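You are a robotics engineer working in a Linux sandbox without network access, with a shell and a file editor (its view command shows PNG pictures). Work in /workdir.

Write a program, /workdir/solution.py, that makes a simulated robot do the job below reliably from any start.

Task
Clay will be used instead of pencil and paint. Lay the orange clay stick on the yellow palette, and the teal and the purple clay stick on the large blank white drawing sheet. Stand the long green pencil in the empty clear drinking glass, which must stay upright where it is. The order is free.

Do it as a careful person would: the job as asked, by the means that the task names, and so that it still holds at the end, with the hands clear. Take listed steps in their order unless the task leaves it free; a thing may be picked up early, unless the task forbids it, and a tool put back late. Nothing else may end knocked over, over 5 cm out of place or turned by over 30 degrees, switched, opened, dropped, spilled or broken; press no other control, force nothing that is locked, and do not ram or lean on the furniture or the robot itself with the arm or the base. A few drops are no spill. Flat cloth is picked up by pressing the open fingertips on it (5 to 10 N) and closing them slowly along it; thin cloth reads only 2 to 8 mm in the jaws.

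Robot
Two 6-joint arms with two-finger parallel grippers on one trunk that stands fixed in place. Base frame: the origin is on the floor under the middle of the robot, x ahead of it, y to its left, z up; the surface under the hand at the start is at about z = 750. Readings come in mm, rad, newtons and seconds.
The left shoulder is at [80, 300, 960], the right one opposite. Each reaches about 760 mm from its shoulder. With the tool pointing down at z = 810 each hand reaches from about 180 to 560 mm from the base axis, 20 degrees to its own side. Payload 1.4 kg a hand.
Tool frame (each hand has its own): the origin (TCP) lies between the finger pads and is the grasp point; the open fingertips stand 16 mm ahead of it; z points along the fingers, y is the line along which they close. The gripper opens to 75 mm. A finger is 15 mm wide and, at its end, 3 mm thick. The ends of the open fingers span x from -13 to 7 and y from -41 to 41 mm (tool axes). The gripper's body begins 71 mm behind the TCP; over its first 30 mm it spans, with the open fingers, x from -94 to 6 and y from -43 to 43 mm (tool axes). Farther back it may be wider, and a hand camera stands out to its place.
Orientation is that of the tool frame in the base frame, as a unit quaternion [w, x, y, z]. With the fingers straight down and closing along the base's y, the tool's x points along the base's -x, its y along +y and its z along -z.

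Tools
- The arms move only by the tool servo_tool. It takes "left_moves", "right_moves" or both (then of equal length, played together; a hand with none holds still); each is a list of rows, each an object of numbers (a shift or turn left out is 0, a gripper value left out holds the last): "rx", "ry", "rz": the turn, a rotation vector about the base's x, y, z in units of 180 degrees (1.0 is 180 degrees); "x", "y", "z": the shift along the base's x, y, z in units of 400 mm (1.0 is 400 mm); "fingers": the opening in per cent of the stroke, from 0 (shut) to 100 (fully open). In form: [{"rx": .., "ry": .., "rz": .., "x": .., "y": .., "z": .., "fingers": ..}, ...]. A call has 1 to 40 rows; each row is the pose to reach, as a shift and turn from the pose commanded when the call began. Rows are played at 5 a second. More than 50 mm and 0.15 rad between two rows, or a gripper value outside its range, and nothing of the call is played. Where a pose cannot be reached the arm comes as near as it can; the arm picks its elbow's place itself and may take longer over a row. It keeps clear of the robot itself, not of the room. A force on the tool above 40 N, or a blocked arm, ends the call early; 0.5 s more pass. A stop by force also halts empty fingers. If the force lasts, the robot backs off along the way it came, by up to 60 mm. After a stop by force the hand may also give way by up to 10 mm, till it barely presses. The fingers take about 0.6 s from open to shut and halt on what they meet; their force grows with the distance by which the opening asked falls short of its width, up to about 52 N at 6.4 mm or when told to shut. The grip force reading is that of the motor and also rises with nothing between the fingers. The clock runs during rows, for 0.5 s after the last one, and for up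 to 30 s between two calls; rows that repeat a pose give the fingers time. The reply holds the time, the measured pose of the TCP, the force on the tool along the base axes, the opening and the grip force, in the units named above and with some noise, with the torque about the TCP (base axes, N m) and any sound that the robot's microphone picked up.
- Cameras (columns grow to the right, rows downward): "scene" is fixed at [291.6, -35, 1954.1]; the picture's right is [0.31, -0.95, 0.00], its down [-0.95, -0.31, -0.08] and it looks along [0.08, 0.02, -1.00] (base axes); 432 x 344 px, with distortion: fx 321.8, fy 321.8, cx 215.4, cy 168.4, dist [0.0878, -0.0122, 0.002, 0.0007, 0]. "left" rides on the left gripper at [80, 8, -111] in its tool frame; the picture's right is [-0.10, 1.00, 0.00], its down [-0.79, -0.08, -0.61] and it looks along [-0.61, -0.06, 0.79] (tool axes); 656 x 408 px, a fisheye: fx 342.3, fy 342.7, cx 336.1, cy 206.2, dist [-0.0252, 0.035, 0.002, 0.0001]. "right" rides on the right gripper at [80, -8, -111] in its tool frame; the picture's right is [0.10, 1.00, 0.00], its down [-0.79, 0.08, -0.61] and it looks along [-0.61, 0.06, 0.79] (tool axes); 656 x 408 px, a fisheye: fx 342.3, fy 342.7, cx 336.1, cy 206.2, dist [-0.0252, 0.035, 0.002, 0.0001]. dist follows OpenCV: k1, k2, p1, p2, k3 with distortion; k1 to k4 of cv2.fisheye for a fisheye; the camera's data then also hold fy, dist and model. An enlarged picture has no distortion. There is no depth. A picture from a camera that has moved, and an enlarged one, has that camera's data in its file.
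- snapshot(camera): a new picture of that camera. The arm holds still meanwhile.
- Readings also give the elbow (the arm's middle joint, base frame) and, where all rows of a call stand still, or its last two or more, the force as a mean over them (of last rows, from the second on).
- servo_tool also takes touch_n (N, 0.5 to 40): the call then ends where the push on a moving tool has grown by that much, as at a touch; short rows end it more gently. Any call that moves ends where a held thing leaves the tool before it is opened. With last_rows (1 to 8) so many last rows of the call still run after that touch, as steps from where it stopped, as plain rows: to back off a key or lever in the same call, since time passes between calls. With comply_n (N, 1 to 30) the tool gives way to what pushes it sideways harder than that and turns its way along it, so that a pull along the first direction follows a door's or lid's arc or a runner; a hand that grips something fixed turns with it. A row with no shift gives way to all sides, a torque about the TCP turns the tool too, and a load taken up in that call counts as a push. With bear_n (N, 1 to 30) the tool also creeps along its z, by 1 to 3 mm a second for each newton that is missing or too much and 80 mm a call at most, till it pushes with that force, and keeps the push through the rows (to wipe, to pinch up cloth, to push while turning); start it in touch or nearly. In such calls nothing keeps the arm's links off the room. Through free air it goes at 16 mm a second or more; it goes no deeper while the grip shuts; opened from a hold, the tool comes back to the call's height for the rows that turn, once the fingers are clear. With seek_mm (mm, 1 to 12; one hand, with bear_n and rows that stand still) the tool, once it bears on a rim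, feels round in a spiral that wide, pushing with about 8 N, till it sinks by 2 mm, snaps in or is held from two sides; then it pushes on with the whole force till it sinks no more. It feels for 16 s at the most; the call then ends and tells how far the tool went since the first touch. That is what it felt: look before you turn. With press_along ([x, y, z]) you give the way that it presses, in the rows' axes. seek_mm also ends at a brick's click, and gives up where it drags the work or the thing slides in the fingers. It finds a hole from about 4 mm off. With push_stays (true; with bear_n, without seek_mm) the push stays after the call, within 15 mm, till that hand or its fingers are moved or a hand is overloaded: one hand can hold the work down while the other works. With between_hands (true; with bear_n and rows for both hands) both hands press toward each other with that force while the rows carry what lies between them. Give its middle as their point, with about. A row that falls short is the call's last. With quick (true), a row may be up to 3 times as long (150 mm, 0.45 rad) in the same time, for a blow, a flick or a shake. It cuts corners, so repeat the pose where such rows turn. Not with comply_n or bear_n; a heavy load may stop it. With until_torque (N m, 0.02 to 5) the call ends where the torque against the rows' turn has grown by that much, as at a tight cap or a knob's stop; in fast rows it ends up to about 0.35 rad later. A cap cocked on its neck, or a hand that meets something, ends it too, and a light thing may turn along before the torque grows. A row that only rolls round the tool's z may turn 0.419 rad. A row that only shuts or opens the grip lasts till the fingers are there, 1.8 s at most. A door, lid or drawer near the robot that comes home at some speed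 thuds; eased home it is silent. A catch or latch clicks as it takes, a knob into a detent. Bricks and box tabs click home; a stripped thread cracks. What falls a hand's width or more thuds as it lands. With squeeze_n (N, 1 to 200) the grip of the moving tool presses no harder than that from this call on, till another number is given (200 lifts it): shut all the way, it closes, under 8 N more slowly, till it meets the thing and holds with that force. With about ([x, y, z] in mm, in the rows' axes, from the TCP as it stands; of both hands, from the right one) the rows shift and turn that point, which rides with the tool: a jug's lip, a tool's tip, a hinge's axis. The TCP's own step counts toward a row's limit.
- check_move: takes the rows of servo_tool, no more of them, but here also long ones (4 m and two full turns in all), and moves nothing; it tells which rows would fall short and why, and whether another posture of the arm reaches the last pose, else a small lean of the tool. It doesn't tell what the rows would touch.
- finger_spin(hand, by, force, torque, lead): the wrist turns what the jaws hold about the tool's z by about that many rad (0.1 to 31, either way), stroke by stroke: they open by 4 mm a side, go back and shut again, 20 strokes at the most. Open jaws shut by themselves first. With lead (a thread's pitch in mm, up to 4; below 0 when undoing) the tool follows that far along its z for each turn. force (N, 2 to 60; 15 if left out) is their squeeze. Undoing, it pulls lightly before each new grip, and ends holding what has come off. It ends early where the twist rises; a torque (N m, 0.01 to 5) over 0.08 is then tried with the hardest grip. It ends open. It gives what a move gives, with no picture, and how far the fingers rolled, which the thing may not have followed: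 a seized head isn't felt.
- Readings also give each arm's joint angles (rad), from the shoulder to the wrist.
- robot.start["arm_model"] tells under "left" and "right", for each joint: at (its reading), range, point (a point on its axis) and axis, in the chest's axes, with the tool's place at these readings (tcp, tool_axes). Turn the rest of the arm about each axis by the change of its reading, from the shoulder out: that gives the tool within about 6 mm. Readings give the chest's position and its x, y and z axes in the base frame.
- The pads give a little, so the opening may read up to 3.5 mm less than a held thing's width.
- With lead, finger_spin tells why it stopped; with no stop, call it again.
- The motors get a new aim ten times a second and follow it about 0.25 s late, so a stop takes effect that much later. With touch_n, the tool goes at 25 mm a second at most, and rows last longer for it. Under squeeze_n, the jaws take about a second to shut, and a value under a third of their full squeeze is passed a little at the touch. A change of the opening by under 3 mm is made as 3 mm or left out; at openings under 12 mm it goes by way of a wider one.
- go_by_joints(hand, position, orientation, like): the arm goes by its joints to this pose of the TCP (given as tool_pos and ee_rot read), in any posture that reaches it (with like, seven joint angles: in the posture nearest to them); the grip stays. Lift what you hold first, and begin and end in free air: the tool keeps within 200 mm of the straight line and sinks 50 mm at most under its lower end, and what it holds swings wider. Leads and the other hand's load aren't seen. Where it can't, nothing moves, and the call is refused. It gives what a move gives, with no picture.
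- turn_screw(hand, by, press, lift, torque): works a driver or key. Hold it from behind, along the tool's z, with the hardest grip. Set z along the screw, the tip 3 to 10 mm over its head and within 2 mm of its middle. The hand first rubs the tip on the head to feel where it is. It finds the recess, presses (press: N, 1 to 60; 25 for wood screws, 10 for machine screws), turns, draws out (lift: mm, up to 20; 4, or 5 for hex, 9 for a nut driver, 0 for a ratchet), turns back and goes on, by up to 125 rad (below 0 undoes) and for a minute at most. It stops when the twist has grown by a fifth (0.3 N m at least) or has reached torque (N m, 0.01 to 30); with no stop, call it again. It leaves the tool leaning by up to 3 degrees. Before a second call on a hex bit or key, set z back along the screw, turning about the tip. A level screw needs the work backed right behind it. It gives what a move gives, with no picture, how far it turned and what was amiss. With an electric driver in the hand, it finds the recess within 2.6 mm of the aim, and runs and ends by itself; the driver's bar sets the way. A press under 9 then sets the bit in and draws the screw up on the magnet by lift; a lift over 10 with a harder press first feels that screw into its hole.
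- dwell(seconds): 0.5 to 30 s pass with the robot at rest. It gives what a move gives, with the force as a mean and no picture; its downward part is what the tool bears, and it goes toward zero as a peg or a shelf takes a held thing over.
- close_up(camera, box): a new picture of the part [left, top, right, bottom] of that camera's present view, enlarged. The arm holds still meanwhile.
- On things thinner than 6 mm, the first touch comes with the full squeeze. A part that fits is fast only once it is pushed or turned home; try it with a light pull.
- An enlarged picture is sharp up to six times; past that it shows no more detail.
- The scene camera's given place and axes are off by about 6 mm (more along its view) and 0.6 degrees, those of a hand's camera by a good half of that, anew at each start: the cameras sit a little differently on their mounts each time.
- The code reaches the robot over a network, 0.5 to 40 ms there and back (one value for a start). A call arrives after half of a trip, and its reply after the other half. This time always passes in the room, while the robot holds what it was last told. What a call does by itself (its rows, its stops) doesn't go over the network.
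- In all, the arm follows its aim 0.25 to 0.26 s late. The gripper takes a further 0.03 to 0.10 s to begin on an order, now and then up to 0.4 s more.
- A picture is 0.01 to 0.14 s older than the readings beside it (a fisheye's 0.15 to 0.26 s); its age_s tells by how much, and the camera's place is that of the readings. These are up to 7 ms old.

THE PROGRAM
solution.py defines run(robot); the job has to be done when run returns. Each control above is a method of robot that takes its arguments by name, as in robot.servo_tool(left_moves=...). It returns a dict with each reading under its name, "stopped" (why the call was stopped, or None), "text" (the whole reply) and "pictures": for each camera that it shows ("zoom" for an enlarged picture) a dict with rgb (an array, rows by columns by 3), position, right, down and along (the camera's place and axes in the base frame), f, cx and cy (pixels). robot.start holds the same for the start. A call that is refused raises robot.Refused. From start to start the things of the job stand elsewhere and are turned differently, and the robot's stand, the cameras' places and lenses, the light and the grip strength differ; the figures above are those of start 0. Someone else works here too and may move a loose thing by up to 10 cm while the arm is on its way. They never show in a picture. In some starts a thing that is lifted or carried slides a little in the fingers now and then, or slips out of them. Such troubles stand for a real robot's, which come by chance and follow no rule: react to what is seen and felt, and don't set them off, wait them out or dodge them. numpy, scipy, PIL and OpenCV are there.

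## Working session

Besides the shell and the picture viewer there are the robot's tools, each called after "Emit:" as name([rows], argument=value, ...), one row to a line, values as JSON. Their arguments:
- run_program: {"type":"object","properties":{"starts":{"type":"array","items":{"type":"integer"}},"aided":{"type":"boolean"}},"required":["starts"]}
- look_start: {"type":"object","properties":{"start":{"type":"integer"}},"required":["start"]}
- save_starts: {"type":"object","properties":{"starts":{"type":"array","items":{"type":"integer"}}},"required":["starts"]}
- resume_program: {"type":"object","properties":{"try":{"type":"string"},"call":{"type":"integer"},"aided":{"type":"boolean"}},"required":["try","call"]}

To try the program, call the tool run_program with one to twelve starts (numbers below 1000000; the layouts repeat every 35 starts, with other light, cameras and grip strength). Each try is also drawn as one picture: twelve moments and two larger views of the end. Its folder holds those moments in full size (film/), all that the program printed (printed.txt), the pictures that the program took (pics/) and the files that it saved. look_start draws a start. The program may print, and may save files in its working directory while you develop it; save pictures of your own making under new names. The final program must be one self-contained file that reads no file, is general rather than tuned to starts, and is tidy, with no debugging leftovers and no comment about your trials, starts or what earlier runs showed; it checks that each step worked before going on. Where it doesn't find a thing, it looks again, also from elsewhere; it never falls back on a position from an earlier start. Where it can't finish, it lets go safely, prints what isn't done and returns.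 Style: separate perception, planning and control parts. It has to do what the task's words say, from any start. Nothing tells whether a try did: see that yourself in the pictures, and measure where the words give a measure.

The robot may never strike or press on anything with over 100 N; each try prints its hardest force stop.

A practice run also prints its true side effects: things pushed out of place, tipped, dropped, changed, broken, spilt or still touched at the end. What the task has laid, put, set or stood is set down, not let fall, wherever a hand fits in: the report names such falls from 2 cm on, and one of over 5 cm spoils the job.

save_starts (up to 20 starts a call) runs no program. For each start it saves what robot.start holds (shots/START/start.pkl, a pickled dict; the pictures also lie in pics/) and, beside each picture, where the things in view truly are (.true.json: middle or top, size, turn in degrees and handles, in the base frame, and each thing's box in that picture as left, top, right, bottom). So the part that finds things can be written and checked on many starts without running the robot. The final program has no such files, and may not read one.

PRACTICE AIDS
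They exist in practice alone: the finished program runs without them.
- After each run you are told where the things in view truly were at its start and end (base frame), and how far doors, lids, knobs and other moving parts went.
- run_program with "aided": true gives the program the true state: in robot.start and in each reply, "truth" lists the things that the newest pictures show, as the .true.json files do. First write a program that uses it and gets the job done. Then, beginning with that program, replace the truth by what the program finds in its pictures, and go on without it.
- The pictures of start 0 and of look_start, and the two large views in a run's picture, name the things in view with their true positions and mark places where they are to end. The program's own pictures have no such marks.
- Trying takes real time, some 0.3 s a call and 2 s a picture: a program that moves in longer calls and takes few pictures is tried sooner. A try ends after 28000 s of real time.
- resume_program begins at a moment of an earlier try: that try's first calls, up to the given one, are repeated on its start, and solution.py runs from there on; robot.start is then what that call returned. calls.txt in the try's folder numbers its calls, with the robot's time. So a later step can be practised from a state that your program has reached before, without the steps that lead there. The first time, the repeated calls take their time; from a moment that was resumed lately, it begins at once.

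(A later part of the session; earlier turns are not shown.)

```bash
cd /workdir && cat src/10_perception.py src/19_consts.py src/20_arm.py
```

```text
# ---------------------------------------------------------------- perception

# Lowest and highest hue in degrees, and lowest saturation, once the table is made white.
COLOURS = {"orange": (10, 42, 0.5), "teal": (160, 200, 0.38), "purple": (248, 295, 0.3),
           "green": (105, 158, 0.3), "yellow": (48, 75, 0.35)}
SHEET_SLOPE = 0.002


class Picture:
    """A white-balanced camera picture with its geometry and a mask of what the robot itself hides."""

    def __init__(self, data):
        self.position = np.array(data["position"], float)
        self.axes = np.array([data["right"], data["down"], data["along"]], float)
        self.focal = np.array([data["f"], data.get("fy", data["f"])])
        self.middle = np.array([data["cx"], data["cy"]])
        self.fisheye = data.get("model") == "fisheye"
        self.dist = np.array(data.get("dist", np.zeros(5)), float)
        rgb = np.asarray(data["rgb"], np.float32)
        lightness = rgb.min(2)
        white = np.median(rgb[lightness >= np.percentile(lightness, 75)], 0)
        self.rgb = rgb / np.maximum(white, 1)
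        self.size = np.array(rgb.shape[1::-1])
        self.hidden = np.zeros(rgb.shape[:2], np.uint8)

    def project(self, points):
        local = (points - self.position) @ self.axes.T
        k = self.dist
        if self.fisheye:
            angle = np.arctan2(norm(local[..., :2]), local[..., 2])[..., None]
            flat = unit(local[..., :2]) * angle * np.polyval([*k[::-1], 1], angle ** 2)
        else:
            flat = local[..., :2] / np.maximum(local[..., 2:], 1e-3)
            square = np.minimum((flat ** 2).sum(-1, keepdims=True), 2.0)
            skew = k[[3, 2]]
            flat = flat * (np.polyval([k[4], k[1], k[0], 1], square) + 2 * (flat @ skew)[..., None]) + square * skew
        return np.clip(self.middle + self.focal * flat, -1e4, 1e4)

    def rays(self, pixels):
        """Unit rays through pixels of a picture without distortion."""
        flat = (pixels - self.middle) / self.focal
        return unit(np.concatenate([flat, np.ones_like(flat[..., :1])], -1) @ self.axes)

    def shows(self, points, border=0):
        pixels = self.project(points)
        return ((pixels >= border) & (pixels <= self.size - 1 - border)).all(-1)

    def box_around(self, points):
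        """The part of the picture that holds the points, as close_up takes it."""
        pixels = self.project(points)
        low = np.clip(pixels.min(0), 0, self.size - 24)
        high = np.clip(pixels.max(0), low + 24, self.size)
        return [int(v) for v in (*low, *high)]

    def hide_balls(self, centres, radii):
        sizes = radii * self.focal[0] / np.maximum((centres - self.position) @ self.axes[2], 50)
        for pixel, size in zip(self.project(centres), sizes):
            cv2.circle(self.hidden, (int(pixel[0]), int(pixel[1])), int(size), 1, -1)

    def outline(self, points):
        hull = cv2.convexHull(self.project(points).astype(np.int32))
        return cv2.fillConvexPoly(np.zeros_like(self.hidden), hull, 1)

    def hide_gripper(self, parts):
        """Hide the dark pixels on and near the given convex parts."""
        near = cv2.dilate(np.max([self.outline(part) for part in parts], 0), np.ones((31, 31), np.uint8))
        smooth = cv2.blur(self.rgb, (3, 3))
        dark = (smooth.max(2) < 0.6) & (np.ptp(smooth, axis=2) < 0.14)
        self.hidden |= cv2.dilate(near & dark, np.ones((5, 5), np.uint8))


def colour_mask(rgb, colour):
    low, high, saturation = COLOURS[colour]
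    hue, sat, value = cv2.split(cv2.cvtColor(rgb, cv2.COLOR_RGB2HSV))
    return (hue > low) & (hue < high) & (sat > saturation) & (value > 0.25)


def disc(radius):
    return cv2.getStructuringElement(cv2.MORPH_ELLIPSE, (2 * int(round(radius)) + 1,) * 2)


def blank_mask(rgb):
    """Where the surface is as white as the table or the sheet."""
    smooth = cv2.blur(rgb, (3, 3))
    return (smooth.min(2) > 0.72) & (np.ptp(smooth, axis=2) < 0.12)


class TopView:
    """A level plane seen from above, pieced together from pictures. Rows run along x, columns along y."""

    def __init__(self, low, high, z, step, pictures=()):
        self.low, self.z, self.step = np.array(low[:2], float), z, step
        self.shape = tuple(np.ceil((np.array(high[:2]) - self.low) / step).astype(int))
        self.rgb = np.ones(self.shape + (3,), np.float32)
        self.slope = np.zeros(self.shape + (2,), np.float32)
        self.weight = np.zeros(self.shape, np.float32)
        self.viewpoint = None
        for picture in pictures:
            self.add(picture)

    @classmethod
    def around(cls, point, half, z, step, pictures):
        return cls(point - half, point + half, z, step, pictures)

    @property
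    def seen(self):
        return self.weight > 0

    def point(self, index):
        flat = self.low + np.asarray(index) * self.step
        return np.concatenate([flat, np.full_like(flat[..., :1], self.z)], -1)

    def sample(self, layer, points):
        index = np.clip(np.round((points[..., :2] - self.low) / self.step), 0, np.array(self.shape) - 1).astype(int)
        return layer[index[..., 0], index[..., 1]]

    def add(self, picture):
        """Take over the cells that this picture shows better. Fixed cameras count for more than a hand's."""
        pixels = picture.project(self.point(np.moveaxis(np.indices(self.shape), 0, -1))).astype(np.float32)
        rgb = cv2.remap(picture.rgb, pixels, None, cv2.INTER_LINEAR, borderMode=cv2.BORDER_REPLICATE)
        clear = cv2.remap(1 - picture.hidden, pixels, None, cv2.INTER_NEAREST) > 0
        inside = np.minimum(pixels, picture.size - 1 - pixels).min(-1)
        weight = np.where(clear & (inside > 1), inside * (1e-3 if picture.fisheye else 1.0), 0)
        better = weight > self.weight
        self.rgb[better], self.weight[better] = rgb[better], weight[better]
        self.slope[better] = self._faint_slope(rgb, weight > 0)[better]
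        if self.viewpoint is None:
            self.viewpoint = picture.position

    def _faint_slope(self, rgb, valid):
        """The relative change of brightness per mm on white surfaces, zero elsewhere."""
        light = cv2.GaussianBlur(np.log(rgb[..., :2].mean(2) + 0.01), (0, 0), 2.0 / self.step)
        plain = cv2.erode((blank_mask(rgb) & valid).astype(np.uint8), disc(6 / self.step))
        return np.stack(np.gradient(light, self.step), -1) * plain[..., None]


def bar_kernel(length, width, angle, step):
    """The inside of a turned rectangle, and a band round it."""
    half = int((length / 2 + 12) / step)
    x, y = np.mgrid[-half:half + 1, -half:half + 1] * step
    beyond = np.maximum(abs(x * np.cos(angle) + y * np.sin(angle)) - length / 2,
                        abs(y * np.cos(angle) - x * np.sin(angle)) - width / 2)
    return (beyond <= 0).astype(np.float32), ((beyond > 4) & (beyond < 10)).astype(np.float32)


def match_bar(mask, seen, length, width, angles, step):
    """Score, cell and angle of the rectangle that the mask fills best and overflows least."""
    best = (-1.0, None, None)
    filled = mask.astype(np.float32)
    evidence = filled - 0.5 * (seen & ~mask).astype(np.float32)
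    for angle in angles:
        inside, band = bar_kernel(length, width, angle, step)
        score = (cv2.filter2D(evidence, -1, inside / inside.sum(), borderType=cv2.BORDER_CONSTANT)
                 - cv2.filter2D(filled, -1, 1.5 * band / band.sum(), borderType=cv2.BORDER_CONSTANT))
        cell = np.unravel_index(score.argmax(), score.shape)
        if score[cell] > best[0]:
            best = (score[cell], np.array(cell), angle)
    return best


def main_axis(points):
    return np.linalg.eigh(np.cov(points.T))[1][:, -1]


def find_bar(view, colour, least_score=0.5, grip_at=None):
    """The stick of that colour, or the pencil for green. With grip_at, the end nearest to it sets its place."""
    size = PENCIL_SIZE if colour == "green" else STICK_SIZE
    length, width = PENCIL_GREEN if colour == "green" else size[0], size[1]
    mask = colour_mask(view.rgb, colour) & view.seen
    labels, _ = ndimage.label(cv2.dilate(mask.astype(np.uint8), disc(2 / view.step)))
    best, pad = (least_score, None, None), int(0.6 * length / view.step)
    for label, box in enumerate(ndimage.find_objects(labels), 1):
        cells = np.argwhere((labels[box] == label) & mask[box])
        if not 0.2 < len(cells) * view.step ** 2 / (length * width) < 5:
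            continue
        window = tuple(slice(max(side.start - pad, 0), side.stop + pad) for side in box)
        along = main_axis(cells)
        angles = np.arctan2(along[1], along[0]) + np.radians([0, 1.5, -1.5, 4, -4, 8, -8, 15, -15, 25, -25, 40, -40])
        score, cell, angle = match_bar(mask[window], view.seen[window], length, width, angles, view.step)
        if score > best[0]:
            best = (score, view.point(cell + [window[0].start, window[1].start]), heading(angle))
    if best[1] is None:
        return None
    _, centre, axis = best
    points = view.point(np.argwhere(mask))
    offsets = points - centre
    points = points[(abs(offsets @ axis) < 0.6 * length) & (abs(offsets @ np.cross(UP, axis)) < width / 2 + 5)]
    centre, axis = points.mean(0), main_axis(points)
    ends = [centre + sign * axis * np.percentile(sign * (points - centre) @ axis, 99.5) for sign in (1, -1)]
    clear = [end for end in ends if view.sample(view.seen, end + 6 * unit(end - centre))]
    if grip_at is not None and clear:
        clear = [min(clear, key=lambda end: norm(end - grip_at))]
    if clear:
        centre = np.mean([end - unit(end - centre) * length / 2 for end in clear], 0)
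    return Bar(centre, axis, size)


@dataclass(frozen=True)
class Area:
    """A level surface to lay things on; depth holds each cell's distance from its edge."""
    view: TopView
    depth: np.ndarray
    z: float

    def margin(self, points):
        return self.view.sample(self.depth, points)

    def deep_points(self, spacing, depth):
        stride = max(int(spacing / self.view.step), 1)
        points = self.view.point(np.argwhere(self.depth[::stride, ::stride] >= depth) * stride)
        return points * [1, 1, 0] + self.z * UP


def area_of(view, mask, z):
    return Area(view, ndimage.distance_transform_edt(np.pad(mask, 1))[1:-1, 1:-1] * view.step, z)


def find_palette(view):
    yellow = (colour_mask(view.rgb, "yellow") & view.seen).astype(np.uint8)
    labels, count = ndimage.label(cv2.morphologyEx(yellow, cv2.MORPH_CLOSE, disc(3 / view.step)))
    if not count:
        return None
    mask = (labels == 1 + np.bincount(labels.ravel())[1:].argmax()).astype(np.uint8)
    mask = ndimage.binary_fill_holes(cv2.morphologyEx(mask, cv2.MORPH_CLOSE, disc(13 / view.step)))
    palette = area_of(view, mask, TABLE_Z + PALETTE_HEIGHT)
    return palette if palette.depth.max() > 55 else None


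def sheet_scores(slope, marked, angle, step):
    """For sheets turned by the angle: how well the edges stand out, on a grid turned likewise, and its mapping."""
    side = int(np.hypot(*marked.shape))
    along, across = np.array([np.cos(angle), np.sin(angle)]), np.array([-np.sin(angle), np.cos(angle)])
    corner = (np.array(marked.shape) - 1) / 2 - (along + across) * (side - 1) / 2
    mapping = np.column_stack([along, across, corner])

    def turned(layer, box, outside=0.0):
        layer = cv2.warpAffine(layer.astype(np.float32), mapping[::-1][:, [1, 0, 2]], (side, side),
                               flags=cv2.INTER_LINEAR | cv2.WARP_INVERSE_MAP, borderValue=outside)
        return cv2.blur(layer, box[::-1])

    length, width = (int(round(size / step / 2)) for size in SHEET_SIZE)
    ends = turned(np.clip(slope @ along / SHEET_SLOPE, -1, 1), (2, 2 * width))
    sides = turned(np.clip(slope @ across / SHEET_SLOPE, -1, 1), (2 * length, 2))
    edges = np.stack([np.roll(ends, length, 0), -np.roll(ends, -length, 0),
                      np.roll(sides, width, 1), -np.roll(sides, -width, 1)])
    clutter = turned(marked, (2 * length, 2 * width), outside=1.0)
    return (edges.sum(0) - 0.7 * edges.max(0)) / 3.3 - np.maximum(clutter - 0.08, 0), mapping


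def find_sheet(view, least_score=0.2):
    """The blank rectangle of the sheet's size that is slightly brighter than the table all round."""
    step = 2.5
    shrink = dict(dsize=None, fx=view.step / step, fy=view.step / step, interpolation=cv2.INTER_AREA)
    slope = cv2.resize(view.slope, **shrink)
    marked = cv2.resize((view.seen & ~blank_mask(view.rgb)).astype(np.float32), **shrink)
    best = (least_score, None, None)
    for angle in np.radians(np.arange(0, 180, 1.5)):
        scores, mapping = sheet_scores(slope, marked, angle, step)
        cell = np.unravel_index(scores.argmax(), scores.shape)
        if scores[cell] > best[0]:
            best = (scores[cell], view.point(mapping @ [*cell, 1] * step / view.step), heading(angle))
    if best[1] is None:
        return None
    _, centre, axis = best
    offsets = view.point(np.moveaxis(np.indices(view.shape), 0, -1)) - centre
    depth = np.minimum(SHEET_SIZE[0] / 2 - abs(offsets @ axis), SHEET_SIZE[1] / 2 - abs(offsets @ np.cross(UP, axis)))
    return Area(view, depth, TABLE_Z)


def find_glass(view, least_score=0.55):
    """The glass, whose rim shows as a thin dark ring in a top view at the rim's height."""
    light = view.rgb.mean(2)
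    around = cv2.morphologyEx(light, cv2.MORPH_CLOSE, disc(3.5 / view.step))
    line = np.clip((1 - light / np.maximum(around, 0.4)) / 0.25, 0, 1) * view.seen
    half = int((GLASS_RADIUS + 12) / view.step)
    radii = np.hypot(*np.mgrid[-half:half + 1, -half:half + 1]) * view.step
    best = (least_score, None)
    for radius in GLASS_RADIUS + np.array([-3.0, -2.0, -1.0, 0.0, 1.0]):
        ring = np.clip(1.2 - abs(radii - radius) / max(view.step, 1.0), 0, 1).astype(np.float32)
        beside = (abs(abs(radii - radius) - 6) < 2).astype(np.float32)
        score = cv2.filter2D(line, -1, ring / ring.sum() - beside / beside.sum(), borderType=cv2.BORDER_CONSTANT)
        score /= np.maximum(cv2.filter2D(view.seen.astype(np.float32), -1, ring / ring.sum()), 0.5)
        cell = np.unravel_index(score.argmax(), score.shape)
        if score[cell] > best[0]:
            best = (score[cell], cell)
    if best[1] is None:
        return None
    return Vessel(view.point(best[1]) - GLASS_HEIGHT * UP, GLASS_RADIUS, GLASS_HEIGHT)


def find_jugs(view):
    """Things of bluish glass. Their outline is centred on the point at half their height."""
    smooth = cv2.GaussianBlur(view.rgb, (0, 0), 2 / view.step)
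    red, green, blue = cv2.split(smooth)
    tinted = (green > 1.035 * red) & (blue > 1.035 * red) & (red > 0.7 * green) & (red > 0.35) & view.seen
    solid = ndimage.binary_fill_holes(cv2.morphologyEx(tinted.astype(np.uint8), cv2.MORPH_CLOSE, disc(5 / view.step)))
    labels, count = ndimage.label(cv2.morphologyEx(solid.astype(np.uint8), cv2.MORPH_OPEN, disc(22 / view.step)))
    jugs = []
    for label in range(1, count + 1):
        ray = view.point(np.argwhere(labels == label).mean(0)) - view.viewpoint
        middle = view.viewpoint + ray * (TABLE_Z + JUG_HEIGHT / 2 - view.viewpoint[2]) / ray[2]
        jugs.append(Vessel(middle - JUG_HEIGHT / 2 * UP, JUG_RADIUS + JUG_HANDLE, JUG_HEIGHT))
    return jugs

FINGER_SECTIONS = ((16, -13, 7, 3), (0, -22, 7, 7), (-16, -34, 8, 12), (-32, -46, 8, 18), (-46, -86, 9, 25),
                   (-60, -88, 10, 30))
ARM_BALLS = ([(0, share, 45) for share in (0.4, 0.6, 0.8)] + [(1, 0.0, 55)]
             + [(1, share, 42) for share in (0.2, 0.4, 0.6, 0.8)]
             + [(2, 0.0, 48), (2, 0.5, 45), (3, 0.0, 38), (3, 0.5, 36), (3, 1.0, 36)])


# ---------------------------------------------------------------- planning: the arm

class Arm:
    """Kinematics and shape of one arm.

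    A posture holds the azimuth, the upper arm's dip, the elbow's bend and the wrist's pitch, swing and roll.
    Points in the arm's vertical plane are complex numbers: radius + 1j * height.
    """

    def __init__(self, start, hand):
        model = start["arm_model"][hand]
        used = [i for i, (low, high) in enumerate(model["range"]) if high > low]
        chest = np.array(start["chest axes"]).T
        joints = np.array(model["point"])[used] @ chest.T + start["chest position"]
        axes = np.array(model["axis"])[used] @ chest.T
        tool = Pose(chest @ model["tcp"] + start["chest position"], chest @ np.array(model["tool_axes"]).T)
        self.hand = hand
        self.side = 1.0 if hand == "left" else -1.0
        self.base = joints[0] * [1, 1, 0]
        self.wrist = tool.to_tool(joints[5] + axes[5] * ((joints[4] - joints[5]) @ axes[5]))
        azimuth, wrist, pitch, _, _ = self._wrist_angles(tool)
        self.shoulder, elbow, knuckle = (joints[1:4] - self.base) @ heading(azimuth) + 1j * joints[1:4, 2]
        self.upper, self.fore = abs(elbow - self.shoulder), abs(knuckle - elbow)
        self.link = (wrist - knuckle) * np.exp(-1j * pitch)
        signs = np.sign([axes[0, 2], 1, 1, 1, -axes[4] @ tool.R[:, 0], axes[5] @ tool.R[:, 2]])
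        travel = np.array(model["range"])[used] - np.array(model["at"])[used, None]
        self.limits = np.sort(self._solve(tool)[0][:, None] + signs[:, None] * travel)

    def _wrist_angles(self, pose):
        wrist = pose.to_base(self.wrist) - self.base
        azimuth = np.arctan2(wrist[..., 1], wrist[..., 0])
        out, fingers = heading(azimuth), pose.R[..., 2]
        swing = np.arcsin(np.clip((fingers * np.cross(UP, out)).sum(-1), -1, 1))
        pitch = np.arctan2((fingers * out).sum(-1), -fingers[..., 2])
        hinge = out * np.cos(pitch)[..., None] + UP * np.sin(pitch)[..., None]
        roll = np.arctan2((hinge * pose.R[..., 1]).sum(-1), -(hinge * pose.R[..., 0]).sum(-1))
        return azimuth, norm(wrist[..., :2]) + 1j * wrist[..., 2], pitch, swing, roll

    def _solve(self, pose):
        azimuth, wrist, pitch, swing, roll = self._wrist_angles(pose)
        span = wrist - self.link * np.exp(1j * pitch) - self.shoulder
        cosine = (abs(span) ** 2 - self.upper ** 2 - self.fore ** 2) / (2 * self.upper * self.fore)
        bend = np.arccos(np.clip(cosine, -1, 1))
        rise = np.angle(span) + np.arctan2(self.fore * np.sin(bend), self.upper + self.fore * np.cos(bend))
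        return np.stack([azimuth, -rise, bend, rise - bend - pitch, swing, roll], -1), abs(cosine) < 1

    def posture(self, pose):
        return self._solve(pose)[0]

    def slack(self, posture):
        """The angle left to the nearest joint limit, to the stretched elbow or to the wrist's singularity."""
        to_limit = np.minimum(posture - self.limits[:, 0], self.limits[:, 1] - posture).min(-1)
        return np.minimum(to_limit, np.minimum(posture[..., 2] - 0.3, 1.4 - abs(posture[..., 4])))

    def reach(self, pose):
        """The slack at these poses; negative where they are out of reach."""
        posture, solved = self._solve(pose)
        return np.where(solved, self.slack(posture), -1.0)

    def _chain(self, posture):
        azimuth, dip, bend, flex = np.moveaxis(posture[..., :4], -1, 0)
        pitch = -dip - bend - flex
        elbow = self.shoulder + self.upper * np.exp(-1j * dip)
        knuckle = elbow + self.fore * np.exp(-1j * (dip + bend))
        wrist = knuckle + self.link * np.exp(1j * pitch)
        plane = np.stack([self.shoulder + 0 * elbow, elbow, knuckle, wrist, wrist + 70 * np.exp(1j * pitch)], -1)
        return self.base + plane.real[..., None] * heading(azimuth)[..., None, :] + plane.imag[..., None] * UP, pitch

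    def pose(self, posture):
        chain, pitch = self._chain(posture)
        R = (turn_about("z", posture[..., 0]) @ turn_about("y", -pitch) @ turn_about("x", posture[..., 4])
             @ TOOL_DOWN @ turn_about("z", posture[..., 5]))
        return Pose(chain[..., 3, :] - R @ self.wrist, R)

    def hand_balls(self, gap):
        """Rows (x, y, z, radius) in the tool frame that outline the fingers, the gripper and its camera."""
        balls = []
        for z, back, front, thick in FINGER_SECTIONS:
            along = np.linspace(back, front, 2 + int((front - back) / 22))
            balls += [(x, side * (gap / 2 + y), z, 0) for x, side, y in product(along, (-1, 1), (0, thick))]
        balls += [(x, y, z, 0) for x, y, z in product(np.linspace(-98, 10, 5), (-45, 0, 45), (-62, -90))]
        balls += [(-44, 0, z, 31) for z in (-105, -135)] + [(-86, 0, -98, 16)]
        balls += [(x, self.side * x / 10, -125, 6) for x in (0, 20, 40, 60)] + [(87, self.side * 8, -122, 17)]
        return np.array(balls, float)

    def balls(self, posture, in_tool):
        """Centres and radii of the given balls in the tool frame, followed by balls along the arm's links."""
        chain, _ = self._chain(posture)
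        pose = self.pose(posture)
        hand = pose.p[..., None, :] + in_tool[:, :3] @ np.swapaxes(pose.R, -1, -2)
        link, share, radii = np.array(ARM_BALLS).T
        first, second = chain[..., link.astype(int), :], chain[..., link.astype(int) + 1, :]
        return np.concatenate([hand, first + (second - first) * share[:, None]], -2), np.r_[in_tool[:, 3], radii]
```

```bash
cd /workdir && cat dev/lib.py dev/data.py dev/t_scene.py dev/show.py; cat solution.py
```

```text
import glob,types,sys
def load(patch=None):
    src=''.join(open(f).read() for f in sorted(glob.glob('/workdir/src/*.py')))
    for a,b in (patch or []):
        assert a in src,a
        src=src.replace(a,b)
    m=types.ModuleType('S'); sys.modules['S']=m; open('/tmp/S.py','w').write(src); exec(compile(src,'/tmp/S.py','exec'),m.__dict__); return m
import pickle,json,glob,numpy as np
def truth(s):
    T={}; sticks=[]
    for a in json.load(open(f'shots/{s%35}/pics/000_scene.true.json'))['things']:
        if a['name']=='clay stick': sticks.append(a)
        else: T[a['name']]=a
    for n,a in zip(('orange','teal','purple'),sticks): T[n]=a
    return T
def logs(pat='runs/005_start*'):
    for d in sorted(glob.glob(pat),key=lambda d:int(d.split('start')[1])):
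        yield int(d.split('start')[1]),pickle.load(open(d+'/log.pkl','rb'))
import sys,time; sys.path.insert(0,'dev')
from data import *; from show import tile; import lib,cv2
S=lib.load([("    if best[1] is None:","    SC.append(round(float(best[0]),2))\n    if best[1] is None:")]); S.SC=[]
from kin import pose
out=[]
for s,L in logs():
    T=truth(s); start=L[0][1]; A={h:S.Arm(start,h) for h in S.HANDS}; t0=time.time()
    lo,hi=(100,-600),(860,760)
    V=S.TopView(lo,hi,755,1.25); Rm=S.TopView(lo,hi,882,1.25)
    for t,r,st in L:
        if t=='tile':
            p=S.Picture(r['pictures']['zoom'])
            for h,a in A.items():
                c,rad=a.balls(a.posture(S.Pose(*pose(st,h))),a.hand_balls(75)); p.hide_balls(c,rad+14)
            p.hidden|=p.outline(np.array(list(S.product((-70,175),(-420,420),(825,893))),float))
            V.add(p); Rm.add(p)
    t1=time.time(); S.SC.clear(); o=[]
    for n,k in (('orange','orange'),('teal','teal'),('purple','purple'),('green','pencil')):
        b=S.find_bar(V,n); o.append(f"{n[:2]}{np.round(b.centre-T[k]['centre'])[:2]}" if b else n[:2]+' -')
    t2=time.time()
    for n,f in(('paint palette',S.find_palette),('drawing sheet',S.find_sheet)):
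        a=f(V); o.append(f"{n[:2]}{np.round(a.deep_points(2,a.depth.max()-2).mean(0)-T[n]['centre'])[:2]}{a.depth.max():.0f}" if a else n[:2]+' -')
    t3=time.time()
    g=S.find_glass(Rm); o.append(f"gl{np.round(g.foot-T['water glass']['centre'])[:2]}" if g else 'gl -')
    o.append(str([np.round(j.foot[:2]).tolist() for j in S.find_jugs(V)])+str(T.get('water jug',{}).get('centre')))
    print(s,' '.join(o),S.SC,np.round(np.diff([t0,t1,t2,t3,time.time()]),1))
    if s in(5,7,24,31):
        out.append(np.clip(V.rgb[::-1,::-1,::-1]*220*V.seen[::-1,::-1,None],0,255).astype('u1'))
        sl=np.clip(V.slope/0.003,-1,1)[::-1,::-1]; out.append((np.dstack([sl[...,0],sl[...,1],0*sl[...,0]])*127+128).astype('u1'))
tile(out,2,380)
import sys, cv2, numpy as np
def tile(ims,cols=3,h=400,out='viz/a.png',labels=None):
    rs=[]
    ims=[cv2.resize(i,(int(i.shape[1]*h/i.shape[0]),h),interpolation=cv2.INTER_AREA if i.shape[0]>h else cv2.INTER_CUBIC) for i in ims]
    if labels:
        for i,l in zip(ims,labels): cv2.putText(i,str(l),(3,16),0,0.55,(0,0,255),2)
    for k in range(0,len(ims),cols): rs.append(np.hstack(ims[k:k+cols]))
    W=max(r.shape[1] for r in rs)
    cv2.imwrite(out,np.vstack([np.pad(r,((0,0),(0,W-r.shape[1]),(0,0))) for r in rs]))
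if __name__=='__main__':
    cols=int(sys.argv[1]); h=int(sys.argv[2]); fs=sys.argv[3:]
    tile([cv2.imread(f) for f in fs],cols,h,labels=[f.split('/')[-1][:-4] for f in fs])
"""Lay three clay sticks on the palette and the drawing sheet, and stand the pencil in the glass.

Lengths are in mm, angles in rad, and positions in the robot's base frame.
"""
from dataclasses import dataclass, replace
from itertools import product

import cv2
import numpy as np
from scipy import ndimage, optimize
from scipy.spatial.transform import Rotation

HANDS = ("left", "right")
UP = np.array([0.0, 0.0, 1.0])
TOOL_DOWN = np.diag([-1.0, 1.0, -1.0])

TABLE_Z = 750.0
STICK_SIZE = (70.0, 19.0, 10.0)
PENCIL_SIZE = (187.0, 8.0, 7.0)
PENCIL_GREEN = 149.0
SHEET_SIZE = (297.0, 210.0)
PALETTE_HEIGHT = 12.0
GLASS_RADIUS, GLASS_HEIGHT, GLASS_FLOOR = 31.0, 132.0, 9.0
JUG_RADIUS, JUG_HEIGHT = 45.0, 130.0


class Trouble(Exception):
    """A step did not work out; the job has to be looked at afresh."""


def norm(v):
    return np.linalg.norm(v, axis=-1)


def unit(v):
    return v / np.maximum(norm(v), 1e-9)[..., None]


def turn(vector):
    """Rotation matrices for rotation vectors."""
    return Rotation.from_rotvec(vector).as_matrix()


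def turn_about(axis, angle):
    return turn(np.multiply.outer(angle, np.eye(3)["xyz".index(axis)]))


def turn_vector(matrix):
    return Rotation.from_matrix(matrix).as_rotvec()


def heading(angle):
    """Horizontal unit vectors."""
    return np.stack([np.cos(angle), np.sin(angle), np.zeros_like(angle)], -1)


def combinations(*values):
    """One array for each argument; together they run through every combination."""
    return [grid.ravel() for grid in np.meshgrid(*values, indexing="ij")]


@dataclass(frozen=True)
class Pose:
    """A position and a rotation matrix, or arrays of them."""
    p: np.ndarray
    R: np.ndarray

    def __getitem__(self, index):
        return Pose(self.p[index], self.R[index])

    def shifted(self, shift):
        p = self.p + shift
        return Pose(p, np.broadcast_to(self.R, p.shape + (3,)))

    def to_base(self, point):
        return self.p + self.R @ point

    def to_tool(self, point):
        return self.R.T @ (point - self.p)


@dataclass(frozen=True)
class Bar:
    """A clay stick or the pencil."""
    centre: np.ndarray
    axis: np.ndarray
    size: tuple

    def points(self, count=9):
        return self.centre + np.linspace(-0.5, 0.5, count)[:, None] * self.size[0] * self.axis

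    def in_tool(self, pose):
        return Bar(pose.to_tool(self.centre), pose.R.T @ self.axis, self.size)

    def in_base(self, pose):
        return Bar(pose.to_base(self.centre), pose.R @ self.axis, self.size)


@dataclass(frozen=True)
class Vessel:
    """An upright cylinder on the table."""
    foot: np.ndarray
    radius: float
    height: float

    @property
    def rim(self):
        return self.foot + self.height * UP

FINGER_SECTIONS = ((16, -13, 7, 3), (0, -22, 7, 7), (-16, -34, 8, 12), (-32, -46, 8, 18), (-46, -86, 9, 25),
                   (-60, -88, 10, 30))
ARM_BALLS = ([(0, share, 45) for share in (0.4, 0.6, 0.8)] + [(1, 0.0, 55)]
             + [(1, share, 42) for share in (0.2, 0.4, 0.6, 0.8)]
             + [(2, 0.0, 48), (2, 0.5, 45), (3, 0.0, 38), (3, 0.5, 36), (3, 1.0, 36)])


# ---------------------------------------------------------------- planning: the arm

class Arm:
    """Kinematics and shape of one arm.

    A posture holds the azimuth, the upper arm's dip, the elbow's bend and the wrist's pitch, swing and roll.
    Points in the arm's vertical plane are complex numbers: radius + 1j * height.
    """

    def __init__(self, start, hand):
        model = start["arm_model"][hand]
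        used = [i for i, (low, high) in enumerate(model["range"]) if high > low]
        chest = np.array(start["chest axes"]).T
        joints = np.array(model["point"])[used] @ chest.T + start["chest position"]
        axes = np.array(model["axis"])[used] @ chest.T
        tool = Pose(chest @ model["tcp"] + start["chest position"], chest @ np.array(model["tool_axes"]).T)
        self.hand = hand
        self.side = 1.0 if hand == "left" else -1.0
        self.base = joints[0] * [1, 1, 0]
        self.wrist = tool.to_tool(joints[5] + axes[5] * ((joints[4] - joints[5]) @ axes[5]))
        azimuth, wrist, pitch, _, _ = self._wrist_angles(tool)
        self.shoulder, elbow, knuckle = (joints[1:4] - self.base) @ heading(azimuth) + 1j * joints[1:4, 2]
        self.upper, self.fore = abs(elbow - self.shoulder), abs(knuckle - elbow)
        self.link = (wrist - knuckle) * np.exp(-1j * pitch)
        signs = np.sign([axes[0, 2], 1, 1, 1, -axes[4] @ tool.R[:, 0], axes[5] @ tool.R[:, 2]])
        travel = np.array(model["range"])[used] - np.array(model["at"])[used, None]
        self.limits = np.sort(self._solve(tool)[0][:, None] + signs[:, None] * travel)

    def _wrist_angles(self, pose):
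        wrist = pose.to_base(self.wrist) - self.base
        azimuth = np.arctan2(wrist[..., 1], wrist[..., 0])
        out, fingers = heading(azimuth), pose.R[..., 2]
        swing = np.arcsin(np.clip((fingers * np.cross(UP, out)).sum(-1), -1, 1))
        pitch = np.arctan2((fingers * out).sum(-1), -fingers[..., 2])
        hinge = out * np.cos(pitch)[..., None] + UP * np.sin(pitch)[..., None]
        roll = np.arctan2((hinge * pose.R[..., 1]).sum(-1), -(hinge * pose.R[..., 0]).sum(-1))
        return azimuth, norm(wrist[..., :2]) + 1j * wrist[..., 2], pitch, swing, roll

    def _solve(self, pose):
        azimuth, wrist, pitch, swing, roll = self._wrist_angles(pose)
        span = wrist - self.link * np.exp(1j * pitch) - self.shoulder
        cosine = (abs(span) ** 2 - self.upper ** 2 - self.fore ** 2) / (2 * self.upper * self.fore)
        bend = np.arccos(np.clip(cosine, -1, 1))
        rise = np.angle(span) + np.arctan2(self.fore * np.sin(bend), self.upper + self.fore * np.cos(bend))
        return np.stack([azimuth, -rise, bend, rise - bend - pitch, swing, roll], -1), abs(cosine) < 1

    def posture(self, pose):
        return self._solve(pose)[0]

    def slack(self, posture):
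        """The angle left to the nearest joint limit, to the stretched elbow or to the wrist's singularity."""
        to_limit = np.minimum(posture - self.limits[:, 0], self.limits[:, 1] - posture).min(-1)
        return np.minimum(to_limit, np.minimum(posture[..., 2] - 0.3, 1.4 - abs(posture[..., 4])))

    def reach(self, pose):
        """The slack at these poses; negative where they are out of reach."""
        posture, solved = self._solve(pose)
        return np.where(solved, self.slack(posture), -1.0)

    def _chain(self, posture):
        azimuth, dip, bend, flex = np.moveaxis(posture[..., :4], -1, 0)
        pitch = -dip - bend - flex
        elbow = self.shoulder + self.upper * np.exp(-1j * dip)
        knuckle = elbow + self.fore * np.exp(-1j * (dip + bend))
        wrist = knuckle + self.link * np.exp(1j * pitch)
        plane = np.stack([self.shoulder + 0 * elbow, elbow, knuckle, wrist, wrist + 70 * np.exp(1j * pitch)], -1)
        return self.base + plane.real[..., None] * heading(azimuth)[..., None, :] + plane.imag[..., None] * UP, pitch

    def pose(self, posture):
        chain, pitch = self._chain(posture)
        R = (turn_about("z", posture[..., 0]) @ turn_about("y", -pitch) @ turn_about("x", posture[..., 4])
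             @ TOOL_DOWN @ turn_about("z", posture[..., 5]))
        return Pose(chain[..., 3, :] - R @ self.wrist, R)

    def hand_balls(self, gap):
        """Rows (x, y, z, radius) in the tool frame that outline the fingers, the gripper and its camera."""
        balls = []
        for z, back, front, thick in FINGER_SECTIONS:
            along = np.linspace(back, front, 2 + int((front - back) / 22))
            balls += [(x, side * (gap / 2 + y), z, 0) for x, side, y in product(along, (-1, 1), (0, thick))]
        balls += [(x, y, z, 0) for x, y, z in product(np.linspace(-98, 10, 5), (-45, 0, 45), (-62, -90))]
        balls += [(-44, 0, z, 31) for z in (-105, -135)] + [(-86, 0, -98, 16)]
        balls += [(x, self.side * x / 10, -125, 6) for x in (0, 20, 40, 60)] + [(87, self.side * 8, -122, 17)]
        return np.array(balls, float)

    def balls(self, posture, in_tool):
        """Centres and radii of the given balls in the tool frame, followed by balls along the arm's links."""
        chain, _ = self._chain(posture)
        pose = self.pose(posture)
        hand = pose.p[..., None, :] + in_tool[:, :3] @ np.swapaxes(pose.R, -1, -2)
        link, share, radii = np.array(ARM_BALLS).T
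        first, second = chain[..., link.astype(int), :], chain[..., link.astype(int) + 1, :]
        return np.concatenate([hand, first + (second - first) * share[:, None]], -2), np.r_[in_tool[:, 3], radii]
import numpy as np
from scipy.spatial.transform import Rotation as Rot
DOWN=np.diag([-1.,1.,-1.])
def rot(v): return Rot.from_rotvec(np.asarray(v,float)).as_matrix()
def rotvec(R): return Rot.from_matrix(R).as_rotvec()
def wrap(a): return (a+np.pi)%(2*np.pi)-np.pi
class Kin:
    def __init__(s,m,chest,axes):
        k=[i for i,(lo,hi) in enumerate(m['range']) if hi>lo]; s.k=k
        A=np.array(axes,float).T; c=np.array(chest,float)
        s.at=np.array(m['at'])[k]; s.range=np.array(m['range'])[k]
        s.pts=np.array(m['point'])[k]@A.T+c; s.ax=np.array(m['axis'])[k]@A.T; s.ax/=np.linalg.norm(s.ax,axis=1)[:,None]
        s.p0=A@m['tcp']+c; s.R0=Rot.from_matrix(A@np.array(m['tool_axes']).T).as_matrix()
        W=s.pts[5]+s.ax[5]*((s.pts[4]-s.pts[5])@s.ax[5]); s.W=s.R0.T@(W-s.p0)
        s.sign=np.array([np.sign(s.ax[0,2]),1,1,1,np.sign(-s.ax[4]@s.R0[:,0]),np.sign(s.ax[5]@s.R0[:,2])])
        az,w,pitch,a,b=s._wrist(s.p0[None],s.R0[None])
        pl=lambda P:(P[0]-s.pts[0,0])*np.cos(az[0])+(P[1]-s.pts[0,1])*np.sin(az[0])+1j*P[2]
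        s.S=pl(s.pts[1]); s.l1=abs(pl(s.pts[2])-s.S); s.l2=abs(pl(s.pts[3])-pl(s.pts[2])); s.off=(w[0]-pl(s.pts[3]))*np.exp(-1j*pitch[0])
        s.raw0=s._raw(s.p0[None],s.R0[None])[0][0]
    def _wrist(s,p,R):
        W=p+R@s.W; d=W[:,:2]-s.pts[0,:2]; az=np.arctan2(d[:,1],d[:,0])
        er=np.stack([np.cos(az),np.sin(az),0*az],1); et=np.stack([-np.sin(az),np.cos(az),0*az],1)
        z=R[:,:,2]; a=np.arcsin(np.clip((z*et).sum(1),-1,1)); pitch=np.arctan2((z*er).sum(1),-z[:,2])
        e1=er*np.cos(pitch)[:,None]; e1[:,2]=np.sin(pitch)
        b=np.arctan2((e1*R[:,:,1]).sum(1),-(e1*R[:,:,0]).sum(1))
        return az,np.hypot(d[:,0],d[:,1])+1j*W[:,2],pitch,a,b
    def _raw(s,p,R):
        az,w,pitch,a,b=s._wrist(p,R)
        v=w-s.off*np.exp(1j*pitch)-s.S; L=abs(v)
        c=(L**2-s.l1**2-s.l2**2)/(2*s.l1*s.l2); bend=np.arccos(np.clip(c,-1,1))
        a1=np.angle(v)+np.arctan2(s.l2*np.sin(bend),s.l1+s.l2*np.cos(bend))
        return np.stack([az,-a1,bend,a1-bend-pitch,a,b],1),abs(c)<1
    def ik(s,p,R):
        raw,ok=s._raw(np.atleast_2d(p),np.reshape(R,(-1,3,3)))
        q=s.at+s.sign*(raw-s.raw0)
        m=np.minimum(q-s.range[:,0],s.range[:,1]-q).min(1)
        return q,np.where(ok,m,-1)
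    def fk(s,q):
        R=np.eye(3);t=np.zeros(3);js=[]
        for i in range(6):
            js.append((R@s.pts[i]+t,R@s.ax[i]))
            Ri=rot(s.ax[i]*(q[i]-s.at[i])); t=t+R@(s.pts[i]-Ri@s.pts[i]); R=R@Ri
        return R@s.p0+t,R@s.R0,js
def pose(r,h):
    q=r[h+'_ee_rot']; return np.array(r[h+'_tool_pos']),Rot.from_quat([q[1],q[2],q[3],q[0]]).as_matrix()
import numpy as np, cv2
def project(pic,P):
    D=np.asarray(P,float)-pic['position']; x=D@pic['right']; y=D@pic['down']; z=D@pic['along']
    k=pic.get('dist')
    if k is not None and pic.get('model')=='fisheye':
        r=np.hypot(x,y)+1e-9; t=np.arctan2(r,z); t2=t*t; s=t*(1+t2*(k[0]+t2*(k[1]+t2*(k[2]+t2*k[3]))))/r; x=x*s; y=y*s
    else:
        z=np.maximum(z,1e-3); x=x/z; y=y/z
        if k is not None:
            r2=np.minimum(x*x+y*y,1.5); s=1+r2*(k[0]+r2*(k[1]+r2*k[4])); x,y=x*s+2*k[2]*x*y+k[3]*(r2+2*x*x),y*s+k[2]*(r2+2*y*y)+2*k[3]*x*y
    return pic['cx']+pic['f']*x,pic['cy']+pic.get('fy',pic['f'])*y
def ortho(pic,z,x0,x1,y0,y1,res):
    X,Y=np.meshgrid(np.arange(x1,x0,-res),np.arange(y1,y0,-res),indexing='ij')
    u,v=project(pic,np.stack([X,Y,0*X+z],-1))
    return cv2.remap(pic['rgb'][:,:,::-1],u.astype('f4'),v.astype('f4'),cv2.INTER_LINEAR)
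import pickle,time
LOG=[]
class Exp:
    def __init__(s,robot):
        s.robot=robot; s.r=robot.start
        s.K={h:Kin(s.r['arm_model'][h],s.r['chest position'],s.r['chest axes']) for h in('left','right')}
        LOG.append(('start',s.r,s.r))
    def rec(s,tag,r):
        LOG.append((tag,r,s.r)); return r
    def rows(s,h,poses,fingers=None,hold=0,quiet=False,**kw):
        p0,R0=pose(s.r,h); rows=[]
        for p,R in list(poses)+[poses[-1]]*hold:
            d=(p-p0)/400; v=rotvec(R@R0.T)/np.pi
            row=dict(x=d[0],y=d[1],z=d[2],rx=v[0],ry=v[1],rz=v[2])
            if fingers is not None: row['fingers']=fingers
            rows.append(row)
        r=s.robot.servo_tool(**{h+'_moves':rows},**kw); s.r=r; p,R=pose(r,h)
        if not quiet: print(h,kw,np.round(poses[-1][0]),'->',p,'err',np.round(p-poses[-1][0],1),np.round(np.degrees(rotvec(R@poses[-1][1].T)),1),'F',r[h+'_wrist_force'],'gap',r[h+'_finger_gap'],r[h+'_gripper_force'],r['stopped'],'t',r['t'])
        return s.rec('mv',r)
    def line(s,h,p,R=None,step=35,**kw):
        p0,R0=pose(s.r,h); p=np.array(p,float); R=R0 if R is None else R; v=rotvec(R@R0.T)
        n=int(max(1,np.ceil(np.linalg.norm(p-p0)/step),np.ceil(np.linalg.norm(v)/0.12)))
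        return s.rows(h,[(p0+(p-p0)*i/n,rot(v*i/n)@R0) for i in range(1,n+1)],**kw)
    def joint(s,h,p,R,**kw):
        K=s.K[h]; q0,_=K.ik(*pose(s.r,h)); q1,m=K.ik(np.array(p,float),R); assert m[0]>0,(m,q1)
        n=int(np.ceil(abs(q1-q0).sum()/0.13))+1
        for n in range(2,41):
            ps=[K.fk(q0[0]+(q1[0]-q0[0])*i/n)[:2] for i in range(n+1)]
            if all(np.linalg.norm(a[0]-b[0])<40 and np.linalg.norm(rotvec(a[1]@b[1].T))<0.13 for a,b in zip(ps,ps[1:])): break
        return s.rows(h,ps[1:],**kw)
    def snap(s,c): return s.rec(c,s.robot.snapshot(camera=c))
    def zoom(s,c,P,half):
        pic=s.robot.start['pictures']['scene']; d=np.array(P)-pic['position']; z=d@pic['along']
        u=pic['cx']+pic['f']*(d@pic['right'])/z; v=pic['cy']+pic['f']*(d@pic['down'])/z; k=half*pic['f']/z
        return s.rec('zoom',s.robot.close_up(camera=c,box=[int(u-k),int(v-k),int(u+k),int(v+k)]))
    def save(s): pickle.dump(LOG,open('log.pkl','wb'))
def run(robot):
    e=Exp(robot); t0=time.time()
    try:
        A={h:Arm(robot.start,h) for h in HANDS}
        pic=robot.start['pictures']['scene']
        X,Y=combinations(np.arange(180,720,20.),np.arange(-500,700,20.)); G=np.stack([X,Y,0*X+750],1)
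        u,v=project(pic,G); ok=(u>0)&(u<431)&(v>0)&(v<343)
        for h,a in A.items():
            az=a.side*np.radians(np.array([45.]))
            P=Pose(a.base+200*heading(az)+[0,0,960],turn_about('z',az)@TOOL_DOWN)
            e.line(h,e.r[h+'_tool_pos']+np.array([0,0,60]),quiet=True); e.joint(h,P.p[0],P.R[0],quiet=True)
        e.snap('scene')
        H,W=pic['rgb'].shape[:2]; w,h=W/2.5,H/2.5
        for x in np.linspace(0,W-w,3):
            for y in np.linspace(0,H-h,3):
                if (ok&(u>x+10)&(u<x+w-10)&(v>y+10)&(v<y+h-10)).sum()>3:
                    e.rec('tile',robot.close_up(camera='scene',box=[int(x),int(y),int(x+w),int(y+h)]))
        e.joint('left',(430,150,960),DOWN,quiet=True); e.snap('left')
        e.joint('left',(520,200,940),rot([0,0,-0.9])@rot([0,-.3,0])@DOWN,quiet=True); e.snap('left')
        e.joint('left',(250,450,960),rot([0,0,0.7])@DOWN,quiet=True)
        e.joint('right',(480,-100,950),rot([0,0,0.5])@rot([0,-.2,0])@DOWN,quiet=True); e.snap('right')
        print(time.time()-t0)
    finally: e.save()
```

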